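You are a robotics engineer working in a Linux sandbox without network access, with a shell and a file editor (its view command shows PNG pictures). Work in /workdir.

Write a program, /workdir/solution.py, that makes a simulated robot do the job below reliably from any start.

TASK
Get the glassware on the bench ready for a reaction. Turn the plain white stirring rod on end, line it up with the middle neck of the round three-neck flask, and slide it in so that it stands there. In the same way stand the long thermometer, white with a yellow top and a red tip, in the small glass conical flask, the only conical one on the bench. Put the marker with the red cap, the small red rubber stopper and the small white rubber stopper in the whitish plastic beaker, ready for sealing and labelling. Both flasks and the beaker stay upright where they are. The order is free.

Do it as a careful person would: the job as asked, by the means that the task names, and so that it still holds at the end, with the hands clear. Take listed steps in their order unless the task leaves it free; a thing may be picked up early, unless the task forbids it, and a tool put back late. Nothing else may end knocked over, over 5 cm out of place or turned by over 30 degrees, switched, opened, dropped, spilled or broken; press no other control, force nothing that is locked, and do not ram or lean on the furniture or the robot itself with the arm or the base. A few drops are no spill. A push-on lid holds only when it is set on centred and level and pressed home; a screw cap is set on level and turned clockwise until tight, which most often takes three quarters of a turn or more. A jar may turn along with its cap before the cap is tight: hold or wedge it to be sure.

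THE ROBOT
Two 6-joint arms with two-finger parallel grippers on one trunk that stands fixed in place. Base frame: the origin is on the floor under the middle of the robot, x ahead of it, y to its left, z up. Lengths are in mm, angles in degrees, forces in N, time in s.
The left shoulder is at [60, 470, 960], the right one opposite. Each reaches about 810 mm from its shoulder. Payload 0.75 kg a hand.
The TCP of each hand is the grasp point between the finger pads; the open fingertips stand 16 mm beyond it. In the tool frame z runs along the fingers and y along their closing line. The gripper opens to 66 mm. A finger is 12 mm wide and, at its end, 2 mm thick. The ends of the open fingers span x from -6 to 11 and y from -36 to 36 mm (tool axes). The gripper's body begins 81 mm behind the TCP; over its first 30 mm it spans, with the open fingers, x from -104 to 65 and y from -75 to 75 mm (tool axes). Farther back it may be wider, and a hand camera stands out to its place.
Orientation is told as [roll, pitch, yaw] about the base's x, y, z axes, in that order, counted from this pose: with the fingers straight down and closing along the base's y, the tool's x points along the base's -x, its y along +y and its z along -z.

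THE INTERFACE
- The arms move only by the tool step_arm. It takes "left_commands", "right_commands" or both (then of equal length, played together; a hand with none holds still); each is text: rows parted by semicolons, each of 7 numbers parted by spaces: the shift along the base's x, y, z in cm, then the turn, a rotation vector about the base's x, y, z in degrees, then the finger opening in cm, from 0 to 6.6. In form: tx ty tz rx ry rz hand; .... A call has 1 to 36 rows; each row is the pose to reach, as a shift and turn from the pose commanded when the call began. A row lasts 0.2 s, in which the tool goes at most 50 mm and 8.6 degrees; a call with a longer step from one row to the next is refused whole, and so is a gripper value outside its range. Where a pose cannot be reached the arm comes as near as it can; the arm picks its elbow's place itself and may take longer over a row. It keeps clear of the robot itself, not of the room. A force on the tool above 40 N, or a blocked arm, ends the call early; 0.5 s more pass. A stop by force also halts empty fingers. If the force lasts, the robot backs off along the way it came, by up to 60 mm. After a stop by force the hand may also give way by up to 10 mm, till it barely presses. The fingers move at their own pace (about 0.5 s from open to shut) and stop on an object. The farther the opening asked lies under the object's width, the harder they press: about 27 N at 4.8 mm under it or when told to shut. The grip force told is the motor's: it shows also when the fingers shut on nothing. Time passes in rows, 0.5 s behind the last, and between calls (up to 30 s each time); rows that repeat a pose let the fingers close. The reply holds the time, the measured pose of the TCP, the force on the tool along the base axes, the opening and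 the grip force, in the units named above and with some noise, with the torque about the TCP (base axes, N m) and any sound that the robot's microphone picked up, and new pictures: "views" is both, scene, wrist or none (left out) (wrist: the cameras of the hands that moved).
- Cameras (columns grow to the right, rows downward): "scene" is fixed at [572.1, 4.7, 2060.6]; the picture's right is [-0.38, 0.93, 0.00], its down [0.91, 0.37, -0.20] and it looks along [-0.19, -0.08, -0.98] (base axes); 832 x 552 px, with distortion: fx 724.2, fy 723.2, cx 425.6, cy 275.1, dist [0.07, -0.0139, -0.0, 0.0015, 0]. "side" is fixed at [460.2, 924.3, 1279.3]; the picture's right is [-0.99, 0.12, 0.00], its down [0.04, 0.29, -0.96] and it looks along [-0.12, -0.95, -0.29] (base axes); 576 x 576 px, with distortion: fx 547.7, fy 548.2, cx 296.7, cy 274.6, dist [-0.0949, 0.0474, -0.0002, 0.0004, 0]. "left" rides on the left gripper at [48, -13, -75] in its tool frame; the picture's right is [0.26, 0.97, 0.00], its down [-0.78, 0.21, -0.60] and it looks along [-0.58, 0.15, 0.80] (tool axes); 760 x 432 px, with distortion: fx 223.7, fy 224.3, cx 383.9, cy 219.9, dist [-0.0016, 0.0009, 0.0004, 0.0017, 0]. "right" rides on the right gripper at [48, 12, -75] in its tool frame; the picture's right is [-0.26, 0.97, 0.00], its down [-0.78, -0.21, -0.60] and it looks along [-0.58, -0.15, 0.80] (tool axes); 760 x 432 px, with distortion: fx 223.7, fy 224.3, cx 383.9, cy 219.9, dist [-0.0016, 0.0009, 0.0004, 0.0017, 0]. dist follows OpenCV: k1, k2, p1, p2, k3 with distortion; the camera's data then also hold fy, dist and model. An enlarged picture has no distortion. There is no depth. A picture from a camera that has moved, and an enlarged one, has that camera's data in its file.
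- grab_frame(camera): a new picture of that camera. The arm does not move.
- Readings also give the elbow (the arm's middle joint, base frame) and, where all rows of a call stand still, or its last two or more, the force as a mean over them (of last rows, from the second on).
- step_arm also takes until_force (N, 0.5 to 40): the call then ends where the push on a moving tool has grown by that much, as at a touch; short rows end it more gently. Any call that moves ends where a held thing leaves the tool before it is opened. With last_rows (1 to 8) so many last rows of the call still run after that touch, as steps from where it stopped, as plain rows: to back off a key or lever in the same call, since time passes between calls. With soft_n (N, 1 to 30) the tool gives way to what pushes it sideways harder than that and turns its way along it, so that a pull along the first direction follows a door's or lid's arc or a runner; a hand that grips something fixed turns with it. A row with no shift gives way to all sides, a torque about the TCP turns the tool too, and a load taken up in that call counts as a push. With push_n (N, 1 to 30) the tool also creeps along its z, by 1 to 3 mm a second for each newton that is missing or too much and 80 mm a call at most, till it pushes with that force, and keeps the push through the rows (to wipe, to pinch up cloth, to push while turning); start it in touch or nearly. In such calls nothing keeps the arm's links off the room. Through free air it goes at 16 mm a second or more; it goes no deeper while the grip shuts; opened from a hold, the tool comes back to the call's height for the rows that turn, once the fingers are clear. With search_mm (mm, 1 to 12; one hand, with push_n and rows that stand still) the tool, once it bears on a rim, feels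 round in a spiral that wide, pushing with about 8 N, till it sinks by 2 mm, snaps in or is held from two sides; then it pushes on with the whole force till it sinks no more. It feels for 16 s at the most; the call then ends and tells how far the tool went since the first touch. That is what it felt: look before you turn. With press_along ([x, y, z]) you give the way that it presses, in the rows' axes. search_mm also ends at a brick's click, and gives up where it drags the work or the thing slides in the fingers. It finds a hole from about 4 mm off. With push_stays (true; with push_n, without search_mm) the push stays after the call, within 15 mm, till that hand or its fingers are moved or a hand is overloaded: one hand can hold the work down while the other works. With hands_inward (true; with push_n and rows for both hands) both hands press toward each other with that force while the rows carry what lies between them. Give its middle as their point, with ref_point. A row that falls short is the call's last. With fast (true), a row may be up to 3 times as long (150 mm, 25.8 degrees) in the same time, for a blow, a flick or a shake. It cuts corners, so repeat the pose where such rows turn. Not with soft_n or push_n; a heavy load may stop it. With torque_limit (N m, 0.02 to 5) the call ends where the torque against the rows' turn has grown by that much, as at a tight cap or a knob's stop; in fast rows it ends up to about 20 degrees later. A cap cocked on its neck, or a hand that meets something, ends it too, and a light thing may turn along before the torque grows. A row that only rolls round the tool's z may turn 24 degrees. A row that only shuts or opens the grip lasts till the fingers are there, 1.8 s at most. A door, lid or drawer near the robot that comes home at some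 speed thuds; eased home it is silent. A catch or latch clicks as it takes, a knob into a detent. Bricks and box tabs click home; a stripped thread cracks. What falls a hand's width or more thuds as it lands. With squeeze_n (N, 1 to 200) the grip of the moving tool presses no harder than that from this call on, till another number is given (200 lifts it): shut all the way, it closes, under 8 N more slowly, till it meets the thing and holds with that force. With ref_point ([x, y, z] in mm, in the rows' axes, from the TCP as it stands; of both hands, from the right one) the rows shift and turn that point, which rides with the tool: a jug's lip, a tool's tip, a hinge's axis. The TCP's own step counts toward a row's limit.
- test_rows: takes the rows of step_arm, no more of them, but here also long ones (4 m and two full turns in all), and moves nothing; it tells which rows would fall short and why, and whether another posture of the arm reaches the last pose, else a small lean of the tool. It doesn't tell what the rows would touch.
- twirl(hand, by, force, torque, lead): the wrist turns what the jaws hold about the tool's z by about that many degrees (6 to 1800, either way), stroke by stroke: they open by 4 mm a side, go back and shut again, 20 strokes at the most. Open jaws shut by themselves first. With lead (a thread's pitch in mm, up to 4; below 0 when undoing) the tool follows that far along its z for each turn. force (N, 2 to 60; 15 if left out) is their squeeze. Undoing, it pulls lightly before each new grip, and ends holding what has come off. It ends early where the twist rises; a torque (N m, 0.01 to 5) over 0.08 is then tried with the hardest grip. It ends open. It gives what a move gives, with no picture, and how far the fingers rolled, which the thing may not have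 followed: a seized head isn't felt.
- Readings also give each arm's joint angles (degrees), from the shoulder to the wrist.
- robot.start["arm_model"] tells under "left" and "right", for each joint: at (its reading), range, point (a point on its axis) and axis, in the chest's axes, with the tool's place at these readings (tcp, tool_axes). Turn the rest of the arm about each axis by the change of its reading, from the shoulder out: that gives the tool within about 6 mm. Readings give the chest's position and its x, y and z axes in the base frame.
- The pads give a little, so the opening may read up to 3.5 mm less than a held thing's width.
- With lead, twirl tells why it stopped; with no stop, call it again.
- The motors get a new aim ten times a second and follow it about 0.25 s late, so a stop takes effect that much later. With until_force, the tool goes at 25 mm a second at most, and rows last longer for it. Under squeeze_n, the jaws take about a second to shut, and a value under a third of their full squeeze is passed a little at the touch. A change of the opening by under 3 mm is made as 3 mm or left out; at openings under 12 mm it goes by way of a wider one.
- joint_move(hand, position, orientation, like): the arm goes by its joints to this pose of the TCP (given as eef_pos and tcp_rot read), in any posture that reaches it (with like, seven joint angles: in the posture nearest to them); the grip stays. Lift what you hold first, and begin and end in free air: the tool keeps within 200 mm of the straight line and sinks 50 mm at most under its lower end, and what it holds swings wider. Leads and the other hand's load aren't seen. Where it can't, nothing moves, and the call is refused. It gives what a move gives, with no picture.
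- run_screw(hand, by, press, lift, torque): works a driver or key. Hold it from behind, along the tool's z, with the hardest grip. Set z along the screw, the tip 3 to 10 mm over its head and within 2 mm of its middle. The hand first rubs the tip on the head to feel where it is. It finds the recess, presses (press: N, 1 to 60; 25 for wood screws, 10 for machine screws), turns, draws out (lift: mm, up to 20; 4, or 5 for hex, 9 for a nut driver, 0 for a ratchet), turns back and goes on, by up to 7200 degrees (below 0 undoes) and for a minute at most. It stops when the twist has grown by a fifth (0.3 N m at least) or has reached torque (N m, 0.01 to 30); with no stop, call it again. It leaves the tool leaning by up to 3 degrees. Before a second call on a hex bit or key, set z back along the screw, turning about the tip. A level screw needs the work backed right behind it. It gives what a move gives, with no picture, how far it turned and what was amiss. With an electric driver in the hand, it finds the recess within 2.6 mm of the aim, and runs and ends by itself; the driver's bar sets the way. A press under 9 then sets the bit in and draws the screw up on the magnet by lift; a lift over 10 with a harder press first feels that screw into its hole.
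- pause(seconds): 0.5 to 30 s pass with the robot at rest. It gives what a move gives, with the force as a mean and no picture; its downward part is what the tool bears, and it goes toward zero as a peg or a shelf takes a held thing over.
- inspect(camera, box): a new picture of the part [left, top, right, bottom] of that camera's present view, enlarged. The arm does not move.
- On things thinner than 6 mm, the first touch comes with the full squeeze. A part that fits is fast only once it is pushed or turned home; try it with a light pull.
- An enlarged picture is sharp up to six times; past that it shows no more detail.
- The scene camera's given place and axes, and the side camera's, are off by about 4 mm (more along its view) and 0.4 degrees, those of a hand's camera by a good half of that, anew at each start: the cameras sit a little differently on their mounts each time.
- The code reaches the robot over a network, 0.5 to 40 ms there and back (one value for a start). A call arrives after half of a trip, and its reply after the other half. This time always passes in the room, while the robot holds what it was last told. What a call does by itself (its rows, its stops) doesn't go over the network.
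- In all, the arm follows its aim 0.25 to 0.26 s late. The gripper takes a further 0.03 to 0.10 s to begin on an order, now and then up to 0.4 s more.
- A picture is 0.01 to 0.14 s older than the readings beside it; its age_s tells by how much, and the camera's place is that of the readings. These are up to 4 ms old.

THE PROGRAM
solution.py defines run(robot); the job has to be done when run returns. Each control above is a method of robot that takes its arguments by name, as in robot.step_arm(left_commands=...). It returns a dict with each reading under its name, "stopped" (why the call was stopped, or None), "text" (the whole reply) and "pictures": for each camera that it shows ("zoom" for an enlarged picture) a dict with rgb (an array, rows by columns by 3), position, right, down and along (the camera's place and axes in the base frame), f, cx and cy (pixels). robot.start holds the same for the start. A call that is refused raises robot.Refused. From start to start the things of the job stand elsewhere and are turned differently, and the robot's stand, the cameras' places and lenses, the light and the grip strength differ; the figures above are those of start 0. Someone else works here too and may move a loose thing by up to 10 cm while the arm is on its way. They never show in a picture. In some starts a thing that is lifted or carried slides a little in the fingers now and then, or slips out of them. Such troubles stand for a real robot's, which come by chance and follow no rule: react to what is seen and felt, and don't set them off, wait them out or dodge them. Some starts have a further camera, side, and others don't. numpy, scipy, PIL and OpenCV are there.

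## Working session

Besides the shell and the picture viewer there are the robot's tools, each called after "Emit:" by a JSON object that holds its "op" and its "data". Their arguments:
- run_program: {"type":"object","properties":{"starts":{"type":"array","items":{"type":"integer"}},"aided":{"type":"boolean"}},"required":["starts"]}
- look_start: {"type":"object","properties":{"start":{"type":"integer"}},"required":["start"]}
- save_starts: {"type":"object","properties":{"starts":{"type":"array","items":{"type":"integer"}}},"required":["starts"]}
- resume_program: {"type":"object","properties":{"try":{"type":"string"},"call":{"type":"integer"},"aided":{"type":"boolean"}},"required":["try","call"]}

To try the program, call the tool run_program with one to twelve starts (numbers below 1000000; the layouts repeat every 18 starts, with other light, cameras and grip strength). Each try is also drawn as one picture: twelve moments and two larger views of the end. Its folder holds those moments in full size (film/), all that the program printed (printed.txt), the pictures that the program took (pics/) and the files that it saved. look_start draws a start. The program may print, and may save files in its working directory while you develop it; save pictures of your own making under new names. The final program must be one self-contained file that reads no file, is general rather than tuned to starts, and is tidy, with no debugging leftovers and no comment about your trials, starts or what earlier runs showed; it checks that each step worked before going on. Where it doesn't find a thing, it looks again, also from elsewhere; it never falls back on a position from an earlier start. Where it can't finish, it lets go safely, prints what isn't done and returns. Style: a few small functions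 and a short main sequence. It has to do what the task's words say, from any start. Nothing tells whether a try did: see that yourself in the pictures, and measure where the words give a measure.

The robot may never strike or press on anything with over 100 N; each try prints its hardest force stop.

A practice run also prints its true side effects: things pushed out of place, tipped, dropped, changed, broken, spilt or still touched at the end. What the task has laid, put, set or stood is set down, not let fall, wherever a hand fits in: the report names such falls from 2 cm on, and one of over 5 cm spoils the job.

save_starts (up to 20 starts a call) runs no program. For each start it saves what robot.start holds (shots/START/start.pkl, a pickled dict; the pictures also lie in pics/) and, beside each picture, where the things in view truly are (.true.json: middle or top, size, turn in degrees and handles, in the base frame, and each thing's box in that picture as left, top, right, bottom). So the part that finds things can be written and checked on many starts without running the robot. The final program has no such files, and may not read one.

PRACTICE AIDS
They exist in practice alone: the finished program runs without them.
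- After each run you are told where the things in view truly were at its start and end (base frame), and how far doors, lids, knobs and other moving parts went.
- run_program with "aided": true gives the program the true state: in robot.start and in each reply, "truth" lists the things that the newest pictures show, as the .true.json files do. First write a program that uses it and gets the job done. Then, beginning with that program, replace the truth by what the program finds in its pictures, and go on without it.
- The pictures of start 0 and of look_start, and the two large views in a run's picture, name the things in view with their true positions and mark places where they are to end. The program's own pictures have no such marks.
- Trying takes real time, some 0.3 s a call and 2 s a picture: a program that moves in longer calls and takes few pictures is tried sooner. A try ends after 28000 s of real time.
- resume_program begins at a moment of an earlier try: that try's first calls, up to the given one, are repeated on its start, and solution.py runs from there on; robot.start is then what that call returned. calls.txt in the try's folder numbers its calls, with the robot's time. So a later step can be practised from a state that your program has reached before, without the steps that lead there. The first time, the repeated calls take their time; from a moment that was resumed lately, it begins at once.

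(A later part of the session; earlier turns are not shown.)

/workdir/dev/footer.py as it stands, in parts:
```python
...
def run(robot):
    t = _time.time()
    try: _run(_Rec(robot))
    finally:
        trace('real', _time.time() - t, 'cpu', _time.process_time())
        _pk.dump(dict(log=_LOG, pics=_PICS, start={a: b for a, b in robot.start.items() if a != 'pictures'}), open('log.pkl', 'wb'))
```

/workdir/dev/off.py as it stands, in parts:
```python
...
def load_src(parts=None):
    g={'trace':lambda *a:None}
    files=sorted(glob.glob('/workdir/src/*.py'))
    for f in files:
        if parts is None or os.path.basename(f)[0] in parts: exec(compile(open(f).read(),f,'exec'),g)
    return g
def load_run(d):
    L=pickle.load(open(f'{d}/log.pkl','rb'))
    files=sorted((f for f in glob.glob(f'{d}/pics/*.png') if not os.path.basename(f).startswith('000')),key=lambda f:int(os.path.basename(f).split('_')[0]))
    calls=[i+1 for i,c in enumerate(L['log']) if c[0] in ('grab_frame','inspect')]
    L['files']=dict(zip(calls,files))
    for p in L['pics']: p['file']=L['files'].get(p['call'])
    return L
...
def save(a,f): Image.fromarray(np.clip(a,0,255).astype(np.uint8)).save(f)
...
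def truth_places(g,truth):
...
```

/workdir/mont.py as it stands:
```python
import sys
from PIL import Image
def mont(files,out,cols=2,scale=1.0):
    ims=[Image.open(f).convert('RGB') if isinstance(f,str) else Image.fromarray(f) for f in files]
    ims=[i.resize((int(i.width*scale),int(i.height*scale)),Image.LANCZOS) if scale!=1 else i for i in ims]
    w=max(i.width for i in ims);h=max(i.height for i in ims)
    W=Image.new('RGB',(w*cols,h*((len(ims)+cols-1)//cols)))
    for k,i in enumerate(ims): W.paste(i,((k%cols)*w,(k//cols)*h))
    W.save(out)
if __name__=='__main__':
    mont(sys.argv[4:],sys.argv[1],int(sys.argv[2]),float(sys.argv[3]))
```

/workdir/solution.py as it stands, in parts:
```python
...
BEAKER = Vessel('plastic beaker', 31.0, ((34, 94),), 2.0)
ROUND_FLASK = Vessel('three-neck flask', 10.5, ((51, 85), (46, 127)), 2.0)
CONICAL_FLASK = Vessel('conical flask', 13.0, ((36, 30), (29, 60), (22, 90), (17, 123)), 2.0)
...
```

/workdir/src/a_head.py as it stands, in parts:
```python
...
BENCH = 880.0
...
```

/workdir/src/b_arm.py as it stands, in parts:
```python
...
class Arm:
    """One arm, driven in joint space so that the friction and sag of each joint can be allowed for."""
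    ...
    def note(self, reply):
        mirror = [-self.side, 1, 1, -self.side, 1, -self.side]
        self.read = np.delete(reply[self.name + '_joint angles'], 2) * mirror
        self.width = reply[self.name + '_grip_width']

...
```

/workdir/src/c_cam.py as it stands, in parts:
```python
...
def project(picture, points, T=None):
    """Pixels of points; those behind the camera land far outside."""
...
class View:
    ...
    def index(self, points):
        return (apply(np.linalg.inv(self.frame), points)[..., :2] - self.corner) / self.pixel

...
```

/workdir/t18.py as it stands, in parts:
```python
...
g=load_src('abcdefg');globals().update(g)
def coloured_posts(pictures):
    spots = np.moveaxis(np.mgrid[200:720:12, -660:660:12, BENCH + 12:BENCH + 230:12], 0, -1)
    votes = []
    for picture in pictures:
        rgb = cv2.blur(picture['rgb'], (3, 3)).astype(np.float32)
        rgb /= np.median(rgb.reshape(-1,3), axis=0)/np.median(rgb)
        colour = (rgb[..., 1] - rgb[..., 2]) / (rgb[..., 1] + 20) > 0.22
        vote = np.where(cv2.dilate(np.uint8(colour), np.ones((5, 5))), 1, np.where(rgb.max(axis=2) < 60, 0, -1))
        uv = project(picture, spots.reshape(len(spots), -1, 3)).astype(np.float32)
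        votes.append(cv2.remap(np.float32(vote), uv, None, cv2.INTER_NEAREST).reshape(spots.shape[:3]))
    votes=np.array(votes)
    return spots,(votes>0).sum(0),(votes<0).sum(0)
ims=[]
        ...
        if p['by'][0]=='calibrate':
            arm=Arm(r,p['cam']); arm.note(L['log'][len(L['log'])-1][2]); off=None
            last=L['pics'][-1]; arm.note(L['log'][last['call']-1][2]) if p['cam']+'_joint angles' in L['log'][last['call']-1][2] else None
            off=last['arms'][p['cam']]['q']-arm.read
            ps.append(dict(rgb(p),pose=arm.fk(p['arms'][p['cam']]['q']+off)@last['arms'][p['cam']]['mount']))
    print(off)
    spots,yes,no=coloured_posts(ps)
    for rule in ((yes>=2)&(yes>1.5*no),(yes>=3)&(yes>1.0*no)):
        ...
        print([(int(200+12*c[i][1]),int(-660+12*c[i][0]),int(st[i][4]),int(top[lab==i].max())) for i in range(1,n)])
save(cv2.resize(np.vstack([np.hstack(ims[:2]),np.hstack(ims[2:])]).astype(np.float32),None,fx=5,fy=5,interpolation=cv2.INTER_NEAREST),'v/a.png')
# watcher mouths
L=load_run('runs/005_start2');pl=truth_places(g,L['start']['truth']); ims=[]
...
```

View /workdir/v/a.png

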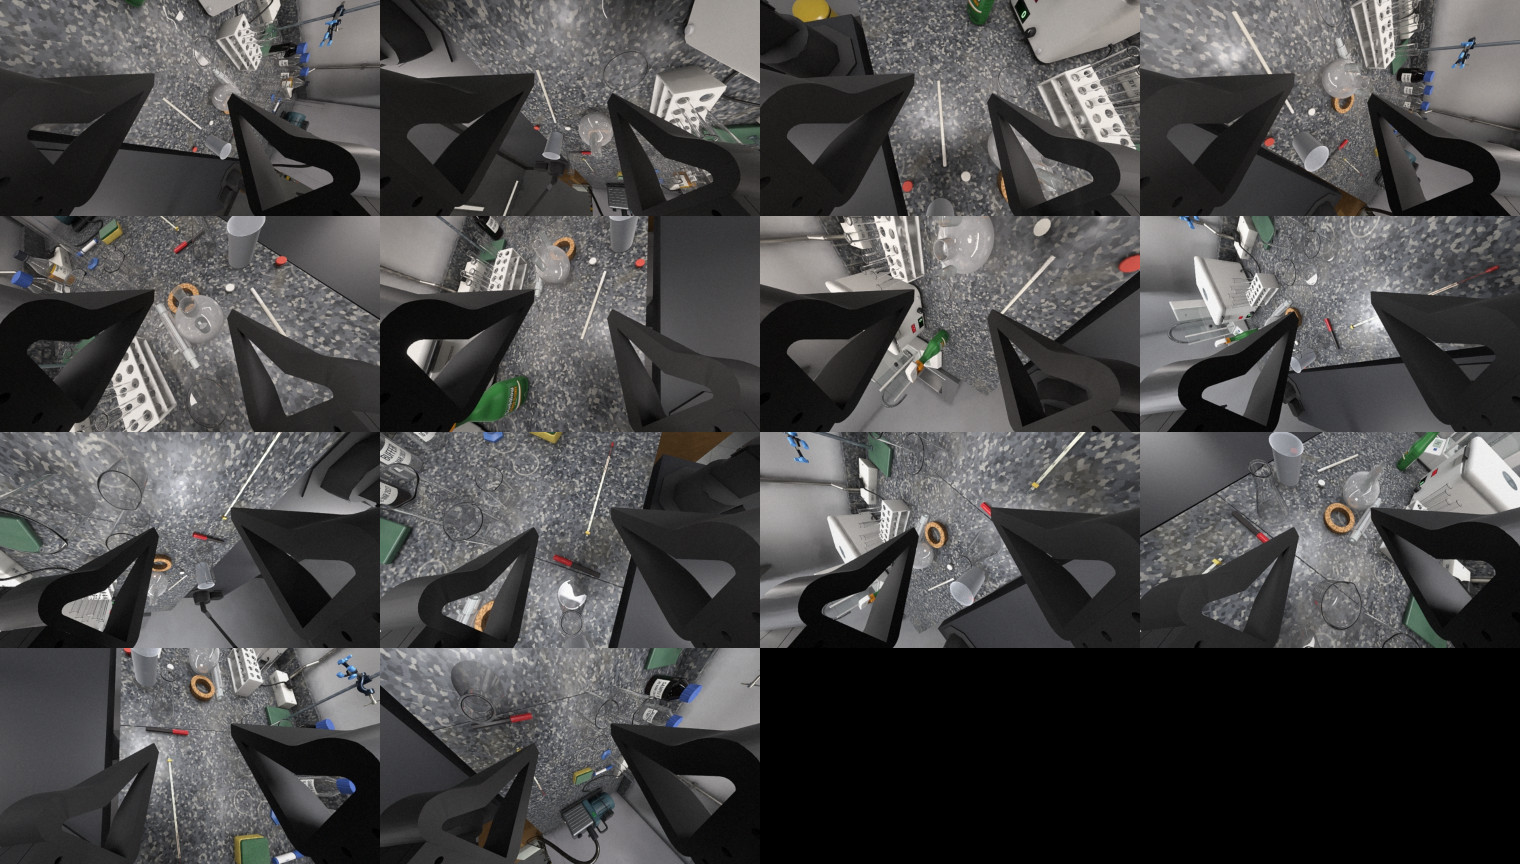

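View /workdir/v/b.png

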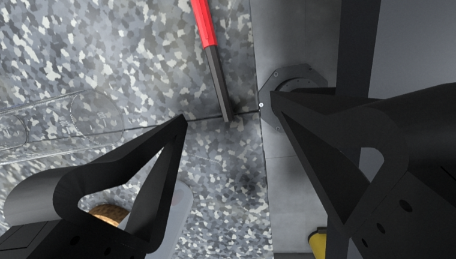

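```bash
cd /workdir && python3 - <<'E'
s=open('t18.py').read()
a=s.index("            arm=Arm(r,p['cam']); arm.note"); b=s.index("            off=last['arms']")
s=s[:a]+"            arm=Arm(r,p['cam']); last=L['pics'][-1]; arm.note([c[2] for c in L['log'][:last['call']] if p['cam']+'_joint angles' in c[2] and p['cam']+'_commands' in c[1]][-1])\n"+s[b:]
open('t18.py','w').write(s)
E
python3 t18.py && python3 mont.py v/c.png 1 1 v/a.png v/b.png
```

```text
[-0.33  0.1  -0.01  0.56  2.69 -3.41]
[(221, -433, 150, 156), (332, -252, 1, 12), (456, -17, 33, 48), (529, -501, 90, 72), (553, 510, 129, 192), (642, 408, 12, 48), (626, 564, 2, 12), (716, -312, 1, 120), (716, -258, 2, 132)]
[(217, -523, 82, 108), (206, -342, 4, 120), (332, -252, 1, 12), (458, -11, 43, 48), (526, -491, 94, 60), (546, 500, 104, 192), (644, 407, 18, 48), (656, 480, 1, 12)]
[-0.41  0.24 -0.45  0.94 -0.91 -0.65]
[(264, -466, 379, 168), (416, 42, 2, 192), (524, -444, 1, 12), (574, 43, 45, 48), (650, 521, 116, 204), (640, -436, 92, 60), (608, 336, 1, 180), (635, -651, 4, 156), (692, 312, 1, 84), (716, 396, 1, 60)]
[(272, -485, 331, 204), (308, -204, 1, 168), (416, 42, 2, 192), (524, -450, 2, 12), (569, 39, 55, 72), (639, -426, 113, 72), (608, 312, 3, 132), (654, 520, 114, 192), (716, 396, 1, 60)]
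149 plastic beaker 0.88 [1.4 3.2 0. ]
     0.13 [ -5.4 -12.6   0. ]
     0.21 [-11.4 -14.4   0. ]
     0.21 [ 18. -30.   0.]
     0.23 [ -9.6 -13.8   0. ]
     0.24 [ -9.6 -11.4   0. ]
203 three-neck flask 0.52 [-2.8  0.2  0. ]
     0.29 [-4.8  1.8  0. ]
     0.54 [-3.  0.  0.]
     0.46 [-4.2 -1.8  0. ]
     0.57 [-4.2 -1.2  0. ]
     0.42 [-4.2 -3.6  0. ]
259 conical flask 0.4 [-2.2  3.8  0. ]
     0.39 [-2.4  3.6  0. ]
     0.57 [-1.8  3.6  0. ]
     0.47 [-3.6  1.8  0. ]
     0.51 [-3.   3.6  0. ]
     0.53 [1.2 0.6 0. ]
```

View /workdir/v/c.png

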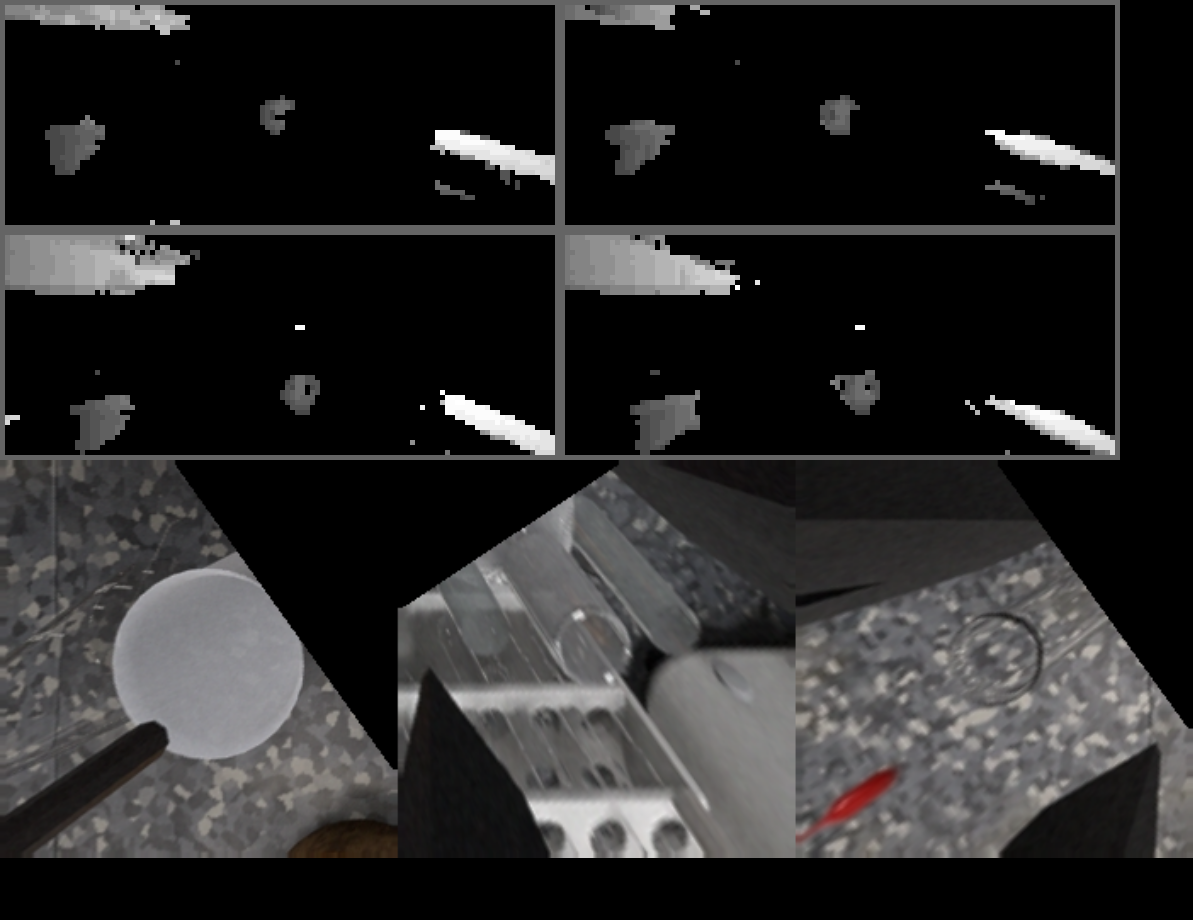

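```bash
cd /workdir && cat > t19.py <<'E'
from dev.off import *
g=load_src('abcdefg');globals().update(g)
np.set_printoptions(precision=0)
for s in range(18):
    pl=truth_places(g,[t for f in glob.glob(f'shots/{s}/pics/*.true.json') for t in json.load(open(f))['things']])
    o=pl[ROUND_FLASK]
    print(s,o[:2].astype(int),*[f"{k.name[:4]}{(pl[k]-o).reshape(-1,3)[:,:2].ravel().astype(int)}" for k in (BEAKER,CONICAL_FLASK)+JOB])
E
python3 t19.py
```

```text
0 [570 140] plas[-117 -141] coni[ -52 -262] red [-213   -8] whit[-233 -106] mark[-204 -356 -215 -239] stir[-57  75   0 272] ther[-223 -374  -34 -607]
1 [470 190] plas[-158 -245] coni[ -21 -271] red [-108  -43] whit[-235  -74] mark[-144 -343 -261 -364] stir[  3  82   0 287] ther[-269 -401   31 -401]
2 [470  90] plas[-184  -87] coni[-140 -191] red [-231   -9] whit[-108  -33] mark[ -70 -261 -187 -252] stir[-146    0  -99  198] ther[-120 -622 -131 -323]
3 [470 190] plas[-201  -47] coni[ -11 -230] red [-131   16] whit[-115  -87] mark[-247 -313 -136 -272] stir[  -4  109 -207   80] ther[-257 -493   41 -488]
4 [570 140] plas[-226 -165] coni[ -52 -199] red [-124  -33] whit[-140 -142] mark[-244 -271 -223 -388] stir[-77 -49 -80 155] ther[-109 -305 -104 -604]
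5 [520 190] plas[-119 -150] coni[ -39 -375] red [-187 -137] whit[-168  -52] mark[-211 -217  -94 -232] stir[ -89   -3 -142  195] ther[-102 -565 -159 -270]
6 [570 190] plas[-165  -82] coni[ -78 -317] red [ -94 -200] whit[-208   16] mark[-165 -306 -190 -191] stir[-158   82 -141  287] ther[ -17 -564 -262 -391]
7 [570 190] plas[-114 -173] coni[ -30 -333] red [-220  -87] whit[-91 -44] mark[-184 -138 -211 -253] stir[-175   67   27   92] ther[-187 -357 -104 -646]
8 [570  90] plas[-152 -128] coni[ -16 -193] red [-124  -57] whit[-196    0] mark[ -81 -235 -188 -286] stir[ 18 260 -38  63] ther[  32 -370 -266 -391]
9 [570 140] plas[-200 -195] coni[ -81 -268] red [-204  -94] whit[-237  115] mark[ -53 -359 -170 -356] stir[ -83  297 -112   94] ther[-254 -411   26 -518]
10 [570 140] plas[-191 -227] coni[ -43 -192] red [-102  -89] whit[-227  -74] mark[ -67 -349 -184 -362] stir[-157  149 -214  -47] ther[-276 -443   -5 -570]
11 [470  90] plas[-121 -117] coni[ -71 -283] red [-78 -10] whit[-195  -61] mark[-249 -258 -136 -291] stir[-242  188 -111   31] ther[  24 -203    9 -502]
12 [570 190] plas[-140 -168] coni[ -92 -304] red [-82 -53] whit[-170   39] mark[-227 -408 -176 -301] stir[ -11   71 -108  252] ther[ -79 -672 -106 -373]
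13 [470 190] plas[-216  -99] coni[ -72 -257] red [-122 -124] whit[-180   81] mark[-146 -297 -193 -188] stir[-84 184 -91 -20] ther[-278 -346    8 -433]
14 [520 140] plas[-200 -171] coni[ -44 -293] red [-92 -77] whit[-91  12] mark[-144 -317 -227 -234] stir[-196  233  -11  144] ther[-212 -509   84 -546]
15 [470 140] plas[-187 -147] coni[  -5 -255] red [ -34 -166] whit[-78 -78] mark[-252 -401 -179 -308] stir[  4 280   4  75] ther[  -3 -330 -134 -599]
16 [470  90] plas[-146  -91] coni[  -6 -288] red [-219   -6] whit[-154   17] mark[-184 -330 -249 -231] stir[ -86   76 -215  235] ther[  16 -371 -282 -382]
17 [520 190] plas[-153 -130] coni[ -76 -260] red [-238  -14] whit[-235   57] mark[ -72 -344 -189 -359] stir[-230  181  -27  156] ther[ 123 -447 -175 -462]
```

```bash
cd /workdir && python3 - <<'E'
from dev.off import *
seen={}
for f in glob.glob('shots/2/pics/*.true.json')+glob.glob('shots/11/pics/*.true.json'):
    for t in json.load(open(f))['things']:
        if t['name'] not in NAMES and t['name'] not in seen: seen[t['name']]=1; print(f[6:8],{k:v for k,v in t.items() if k not in('box',)})
im=np.array(Image.open('shots/2/pics/000_side.png').convert('RGB')) if os.path.exists('shots/2/pics/000_side.png') else None
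L=load_run('runs/005_start2')
ps=[rgb(p) for p in L['pics'] if p['by'][0]=='calibrate']
a=cv2.resize(ps[6]['rgb'][200:380,230:410],None,fx=2.4,fy=2.4); b=cv2.resize(ps[11]['rgb'][0:180,480:660],None,fx=2.4,fy=2.4)
c=np.array(Image.open('shots/2/pics/000_scene.png').convert('RGB'))[372:552,652:832]
save(np.hstack([a,b,cv2.resize(c,None,fx=2.4,fy=2.4)]),'v/a.png')
E
```

```text
2/ {'name': 'bench cleaner bottle trigger', 'centre': [540.0, 501.0, 1060.0], 'handles': [[540.0, 507.0, 1055.0]], 'moves': 'turns', 'axis': [-1.0, 0.0, 0.0], 'pivot': [540.0, 496.0, 1083.0], 'now': -0.0, 'shut_open': [0.0, 20.0]}
2/ {'name': 'bench cleaner bottle', 'centre': [540.0, 470.0, 992.0], 'size': [99.0, 52.0, 225.0], 'yaw': -90.0, 'tilt': 0, 'foot_top_z': [880.0, 1105.0]}
2/ {'name': 'lab beaker', 'centre': [560.0, -180.0, 927.0], 'size': [75.0, 71.0, 95.0], 'yaw': -90.0, 'tilt': 0, 'foot_top_z': [880.0, 975.0]}
2/ {'name': 'cork ring', 'centre': [470.0, 0.0, 891.0], 'size': [90.0, 90.0, 22.0], 'yaw': -90.0, 'tilt': 0, 'foot_top_z': [880.0, 902.0]}
2/ {'name': 'watch glass', 'centre': [550.0, 350.0, 885.0], 'size': [80.0, 80.0, 11.0], 'yaw': -90.0, 'tilt': 0, 'foot_top_z': [880.0, 891.0]}
2/ {'name': 'lab balance tare button', 'centre': [622.0, 640.0, 941.0], 'handles': [[621.0, 640.0, 942.0]], 'moves': 'slides', 'axis': [0.38, 0.0, -0.93], 'now': -0.0, 'shut_open': [0.0, 2.0]}
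11 {'name': 'straight condenser', 'centre': [546.0, 68.0, 892.0], 'size': [32.0, 52.0, 195.0], 'yaw': 180.0, 'tilt': 90, 'foot_top_z': [868.0, 915.0]}
```

View /workdir/v/a.png

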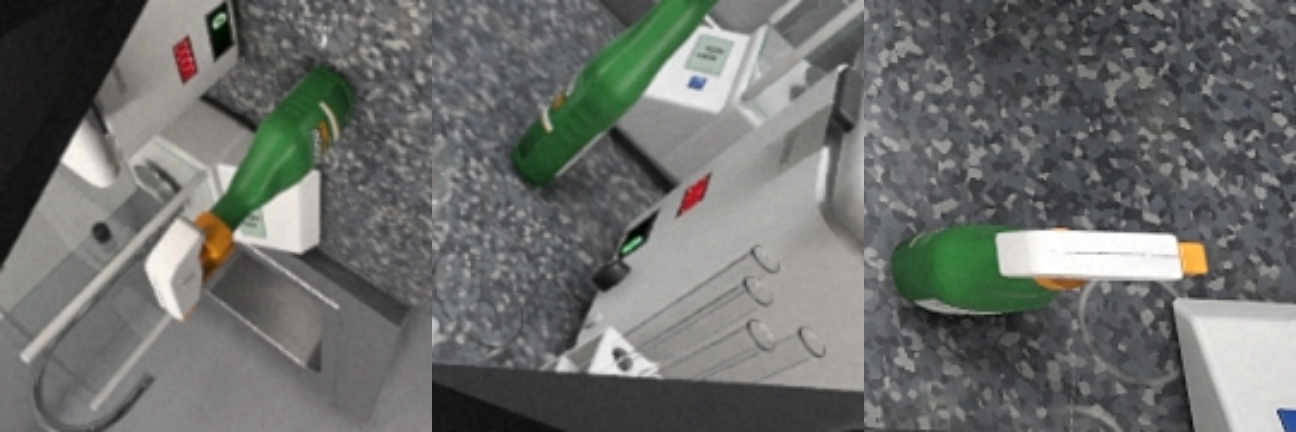

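```bash
cd /workdir && python3 - <<'E'
s=open('t18.py').read()
a=s.index("def coloured_posts"); b=s.index("ims=[]\nfor run")
s=s[:a]+'''def find_bottle(pictures):
    spots = np.moveaxis(np.mgrid[300:720:6, -660:660:6, BENCH + 10:BENCH + 170:20], 0, -1)
    score = 0
    for picture in pictures:
        red, green, blue = np.moveaxis(np.float32(picture['rgb']), 2, 0)
        vote = np.where(green > 1.3 * np.maximum(red, blue) + 5, 1, -0.3 * (green > 60)).astype(np.float32)
        uv = project(picture, spots.reshape(len(spots), -1, 3)).astype(np.float32)
        score = score + cv2.remap(vote, uv, None, cv2.INTER_NEAREST).reshape(spots.shape[:3]).mean(axis=2)
    score = cv2.GaussianBlur(score, (0, 0), 2)
    return score, spots
'''+s[b:]
a=s.index("    spots,yes,no="); b=s.index("save(cv2.resize(np.vstack")
s=s[:a]+'''    for extra in ([],[dict(pickle.load(open(f'shots/{run[-1]}/start.pkl','rb'))['pictures']['scene'],pose=[p for p in L['pics'] if p['cam']=='scene'][-1]['pose'])]):
        score,spots=find_bottle(ps+extra); i=np.unravel_index(score.argmax(),score.shape); print(run,score[i],spots[i][0],score[:,:150].max()); ims.append(np.pad(60+score*50,1))
'''+s[b:s.index("# watcher")].replace('fx=5,fy=5','fx=2.5,fy=2.5')
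open('t18.py','w').write(s)
E
python3 t18.py
```

```text
[-0.33  0.1  -0.01  0.56  2.69 -3.41]
runs/005_start2 2.6069047 [534. 438. 890.] -0.33315906
runs/005_start2 3.352037 [534. 438. 890.] -0.007579555
[-0.41  0.24 -0.45  0.94 -0.91 -0.65]
runs/005_start0 2.3205035 [648. 498. 890.] -0.4704471
runs/005_start0 2.3205035 [648. 498. 890.] -0.048976768
```

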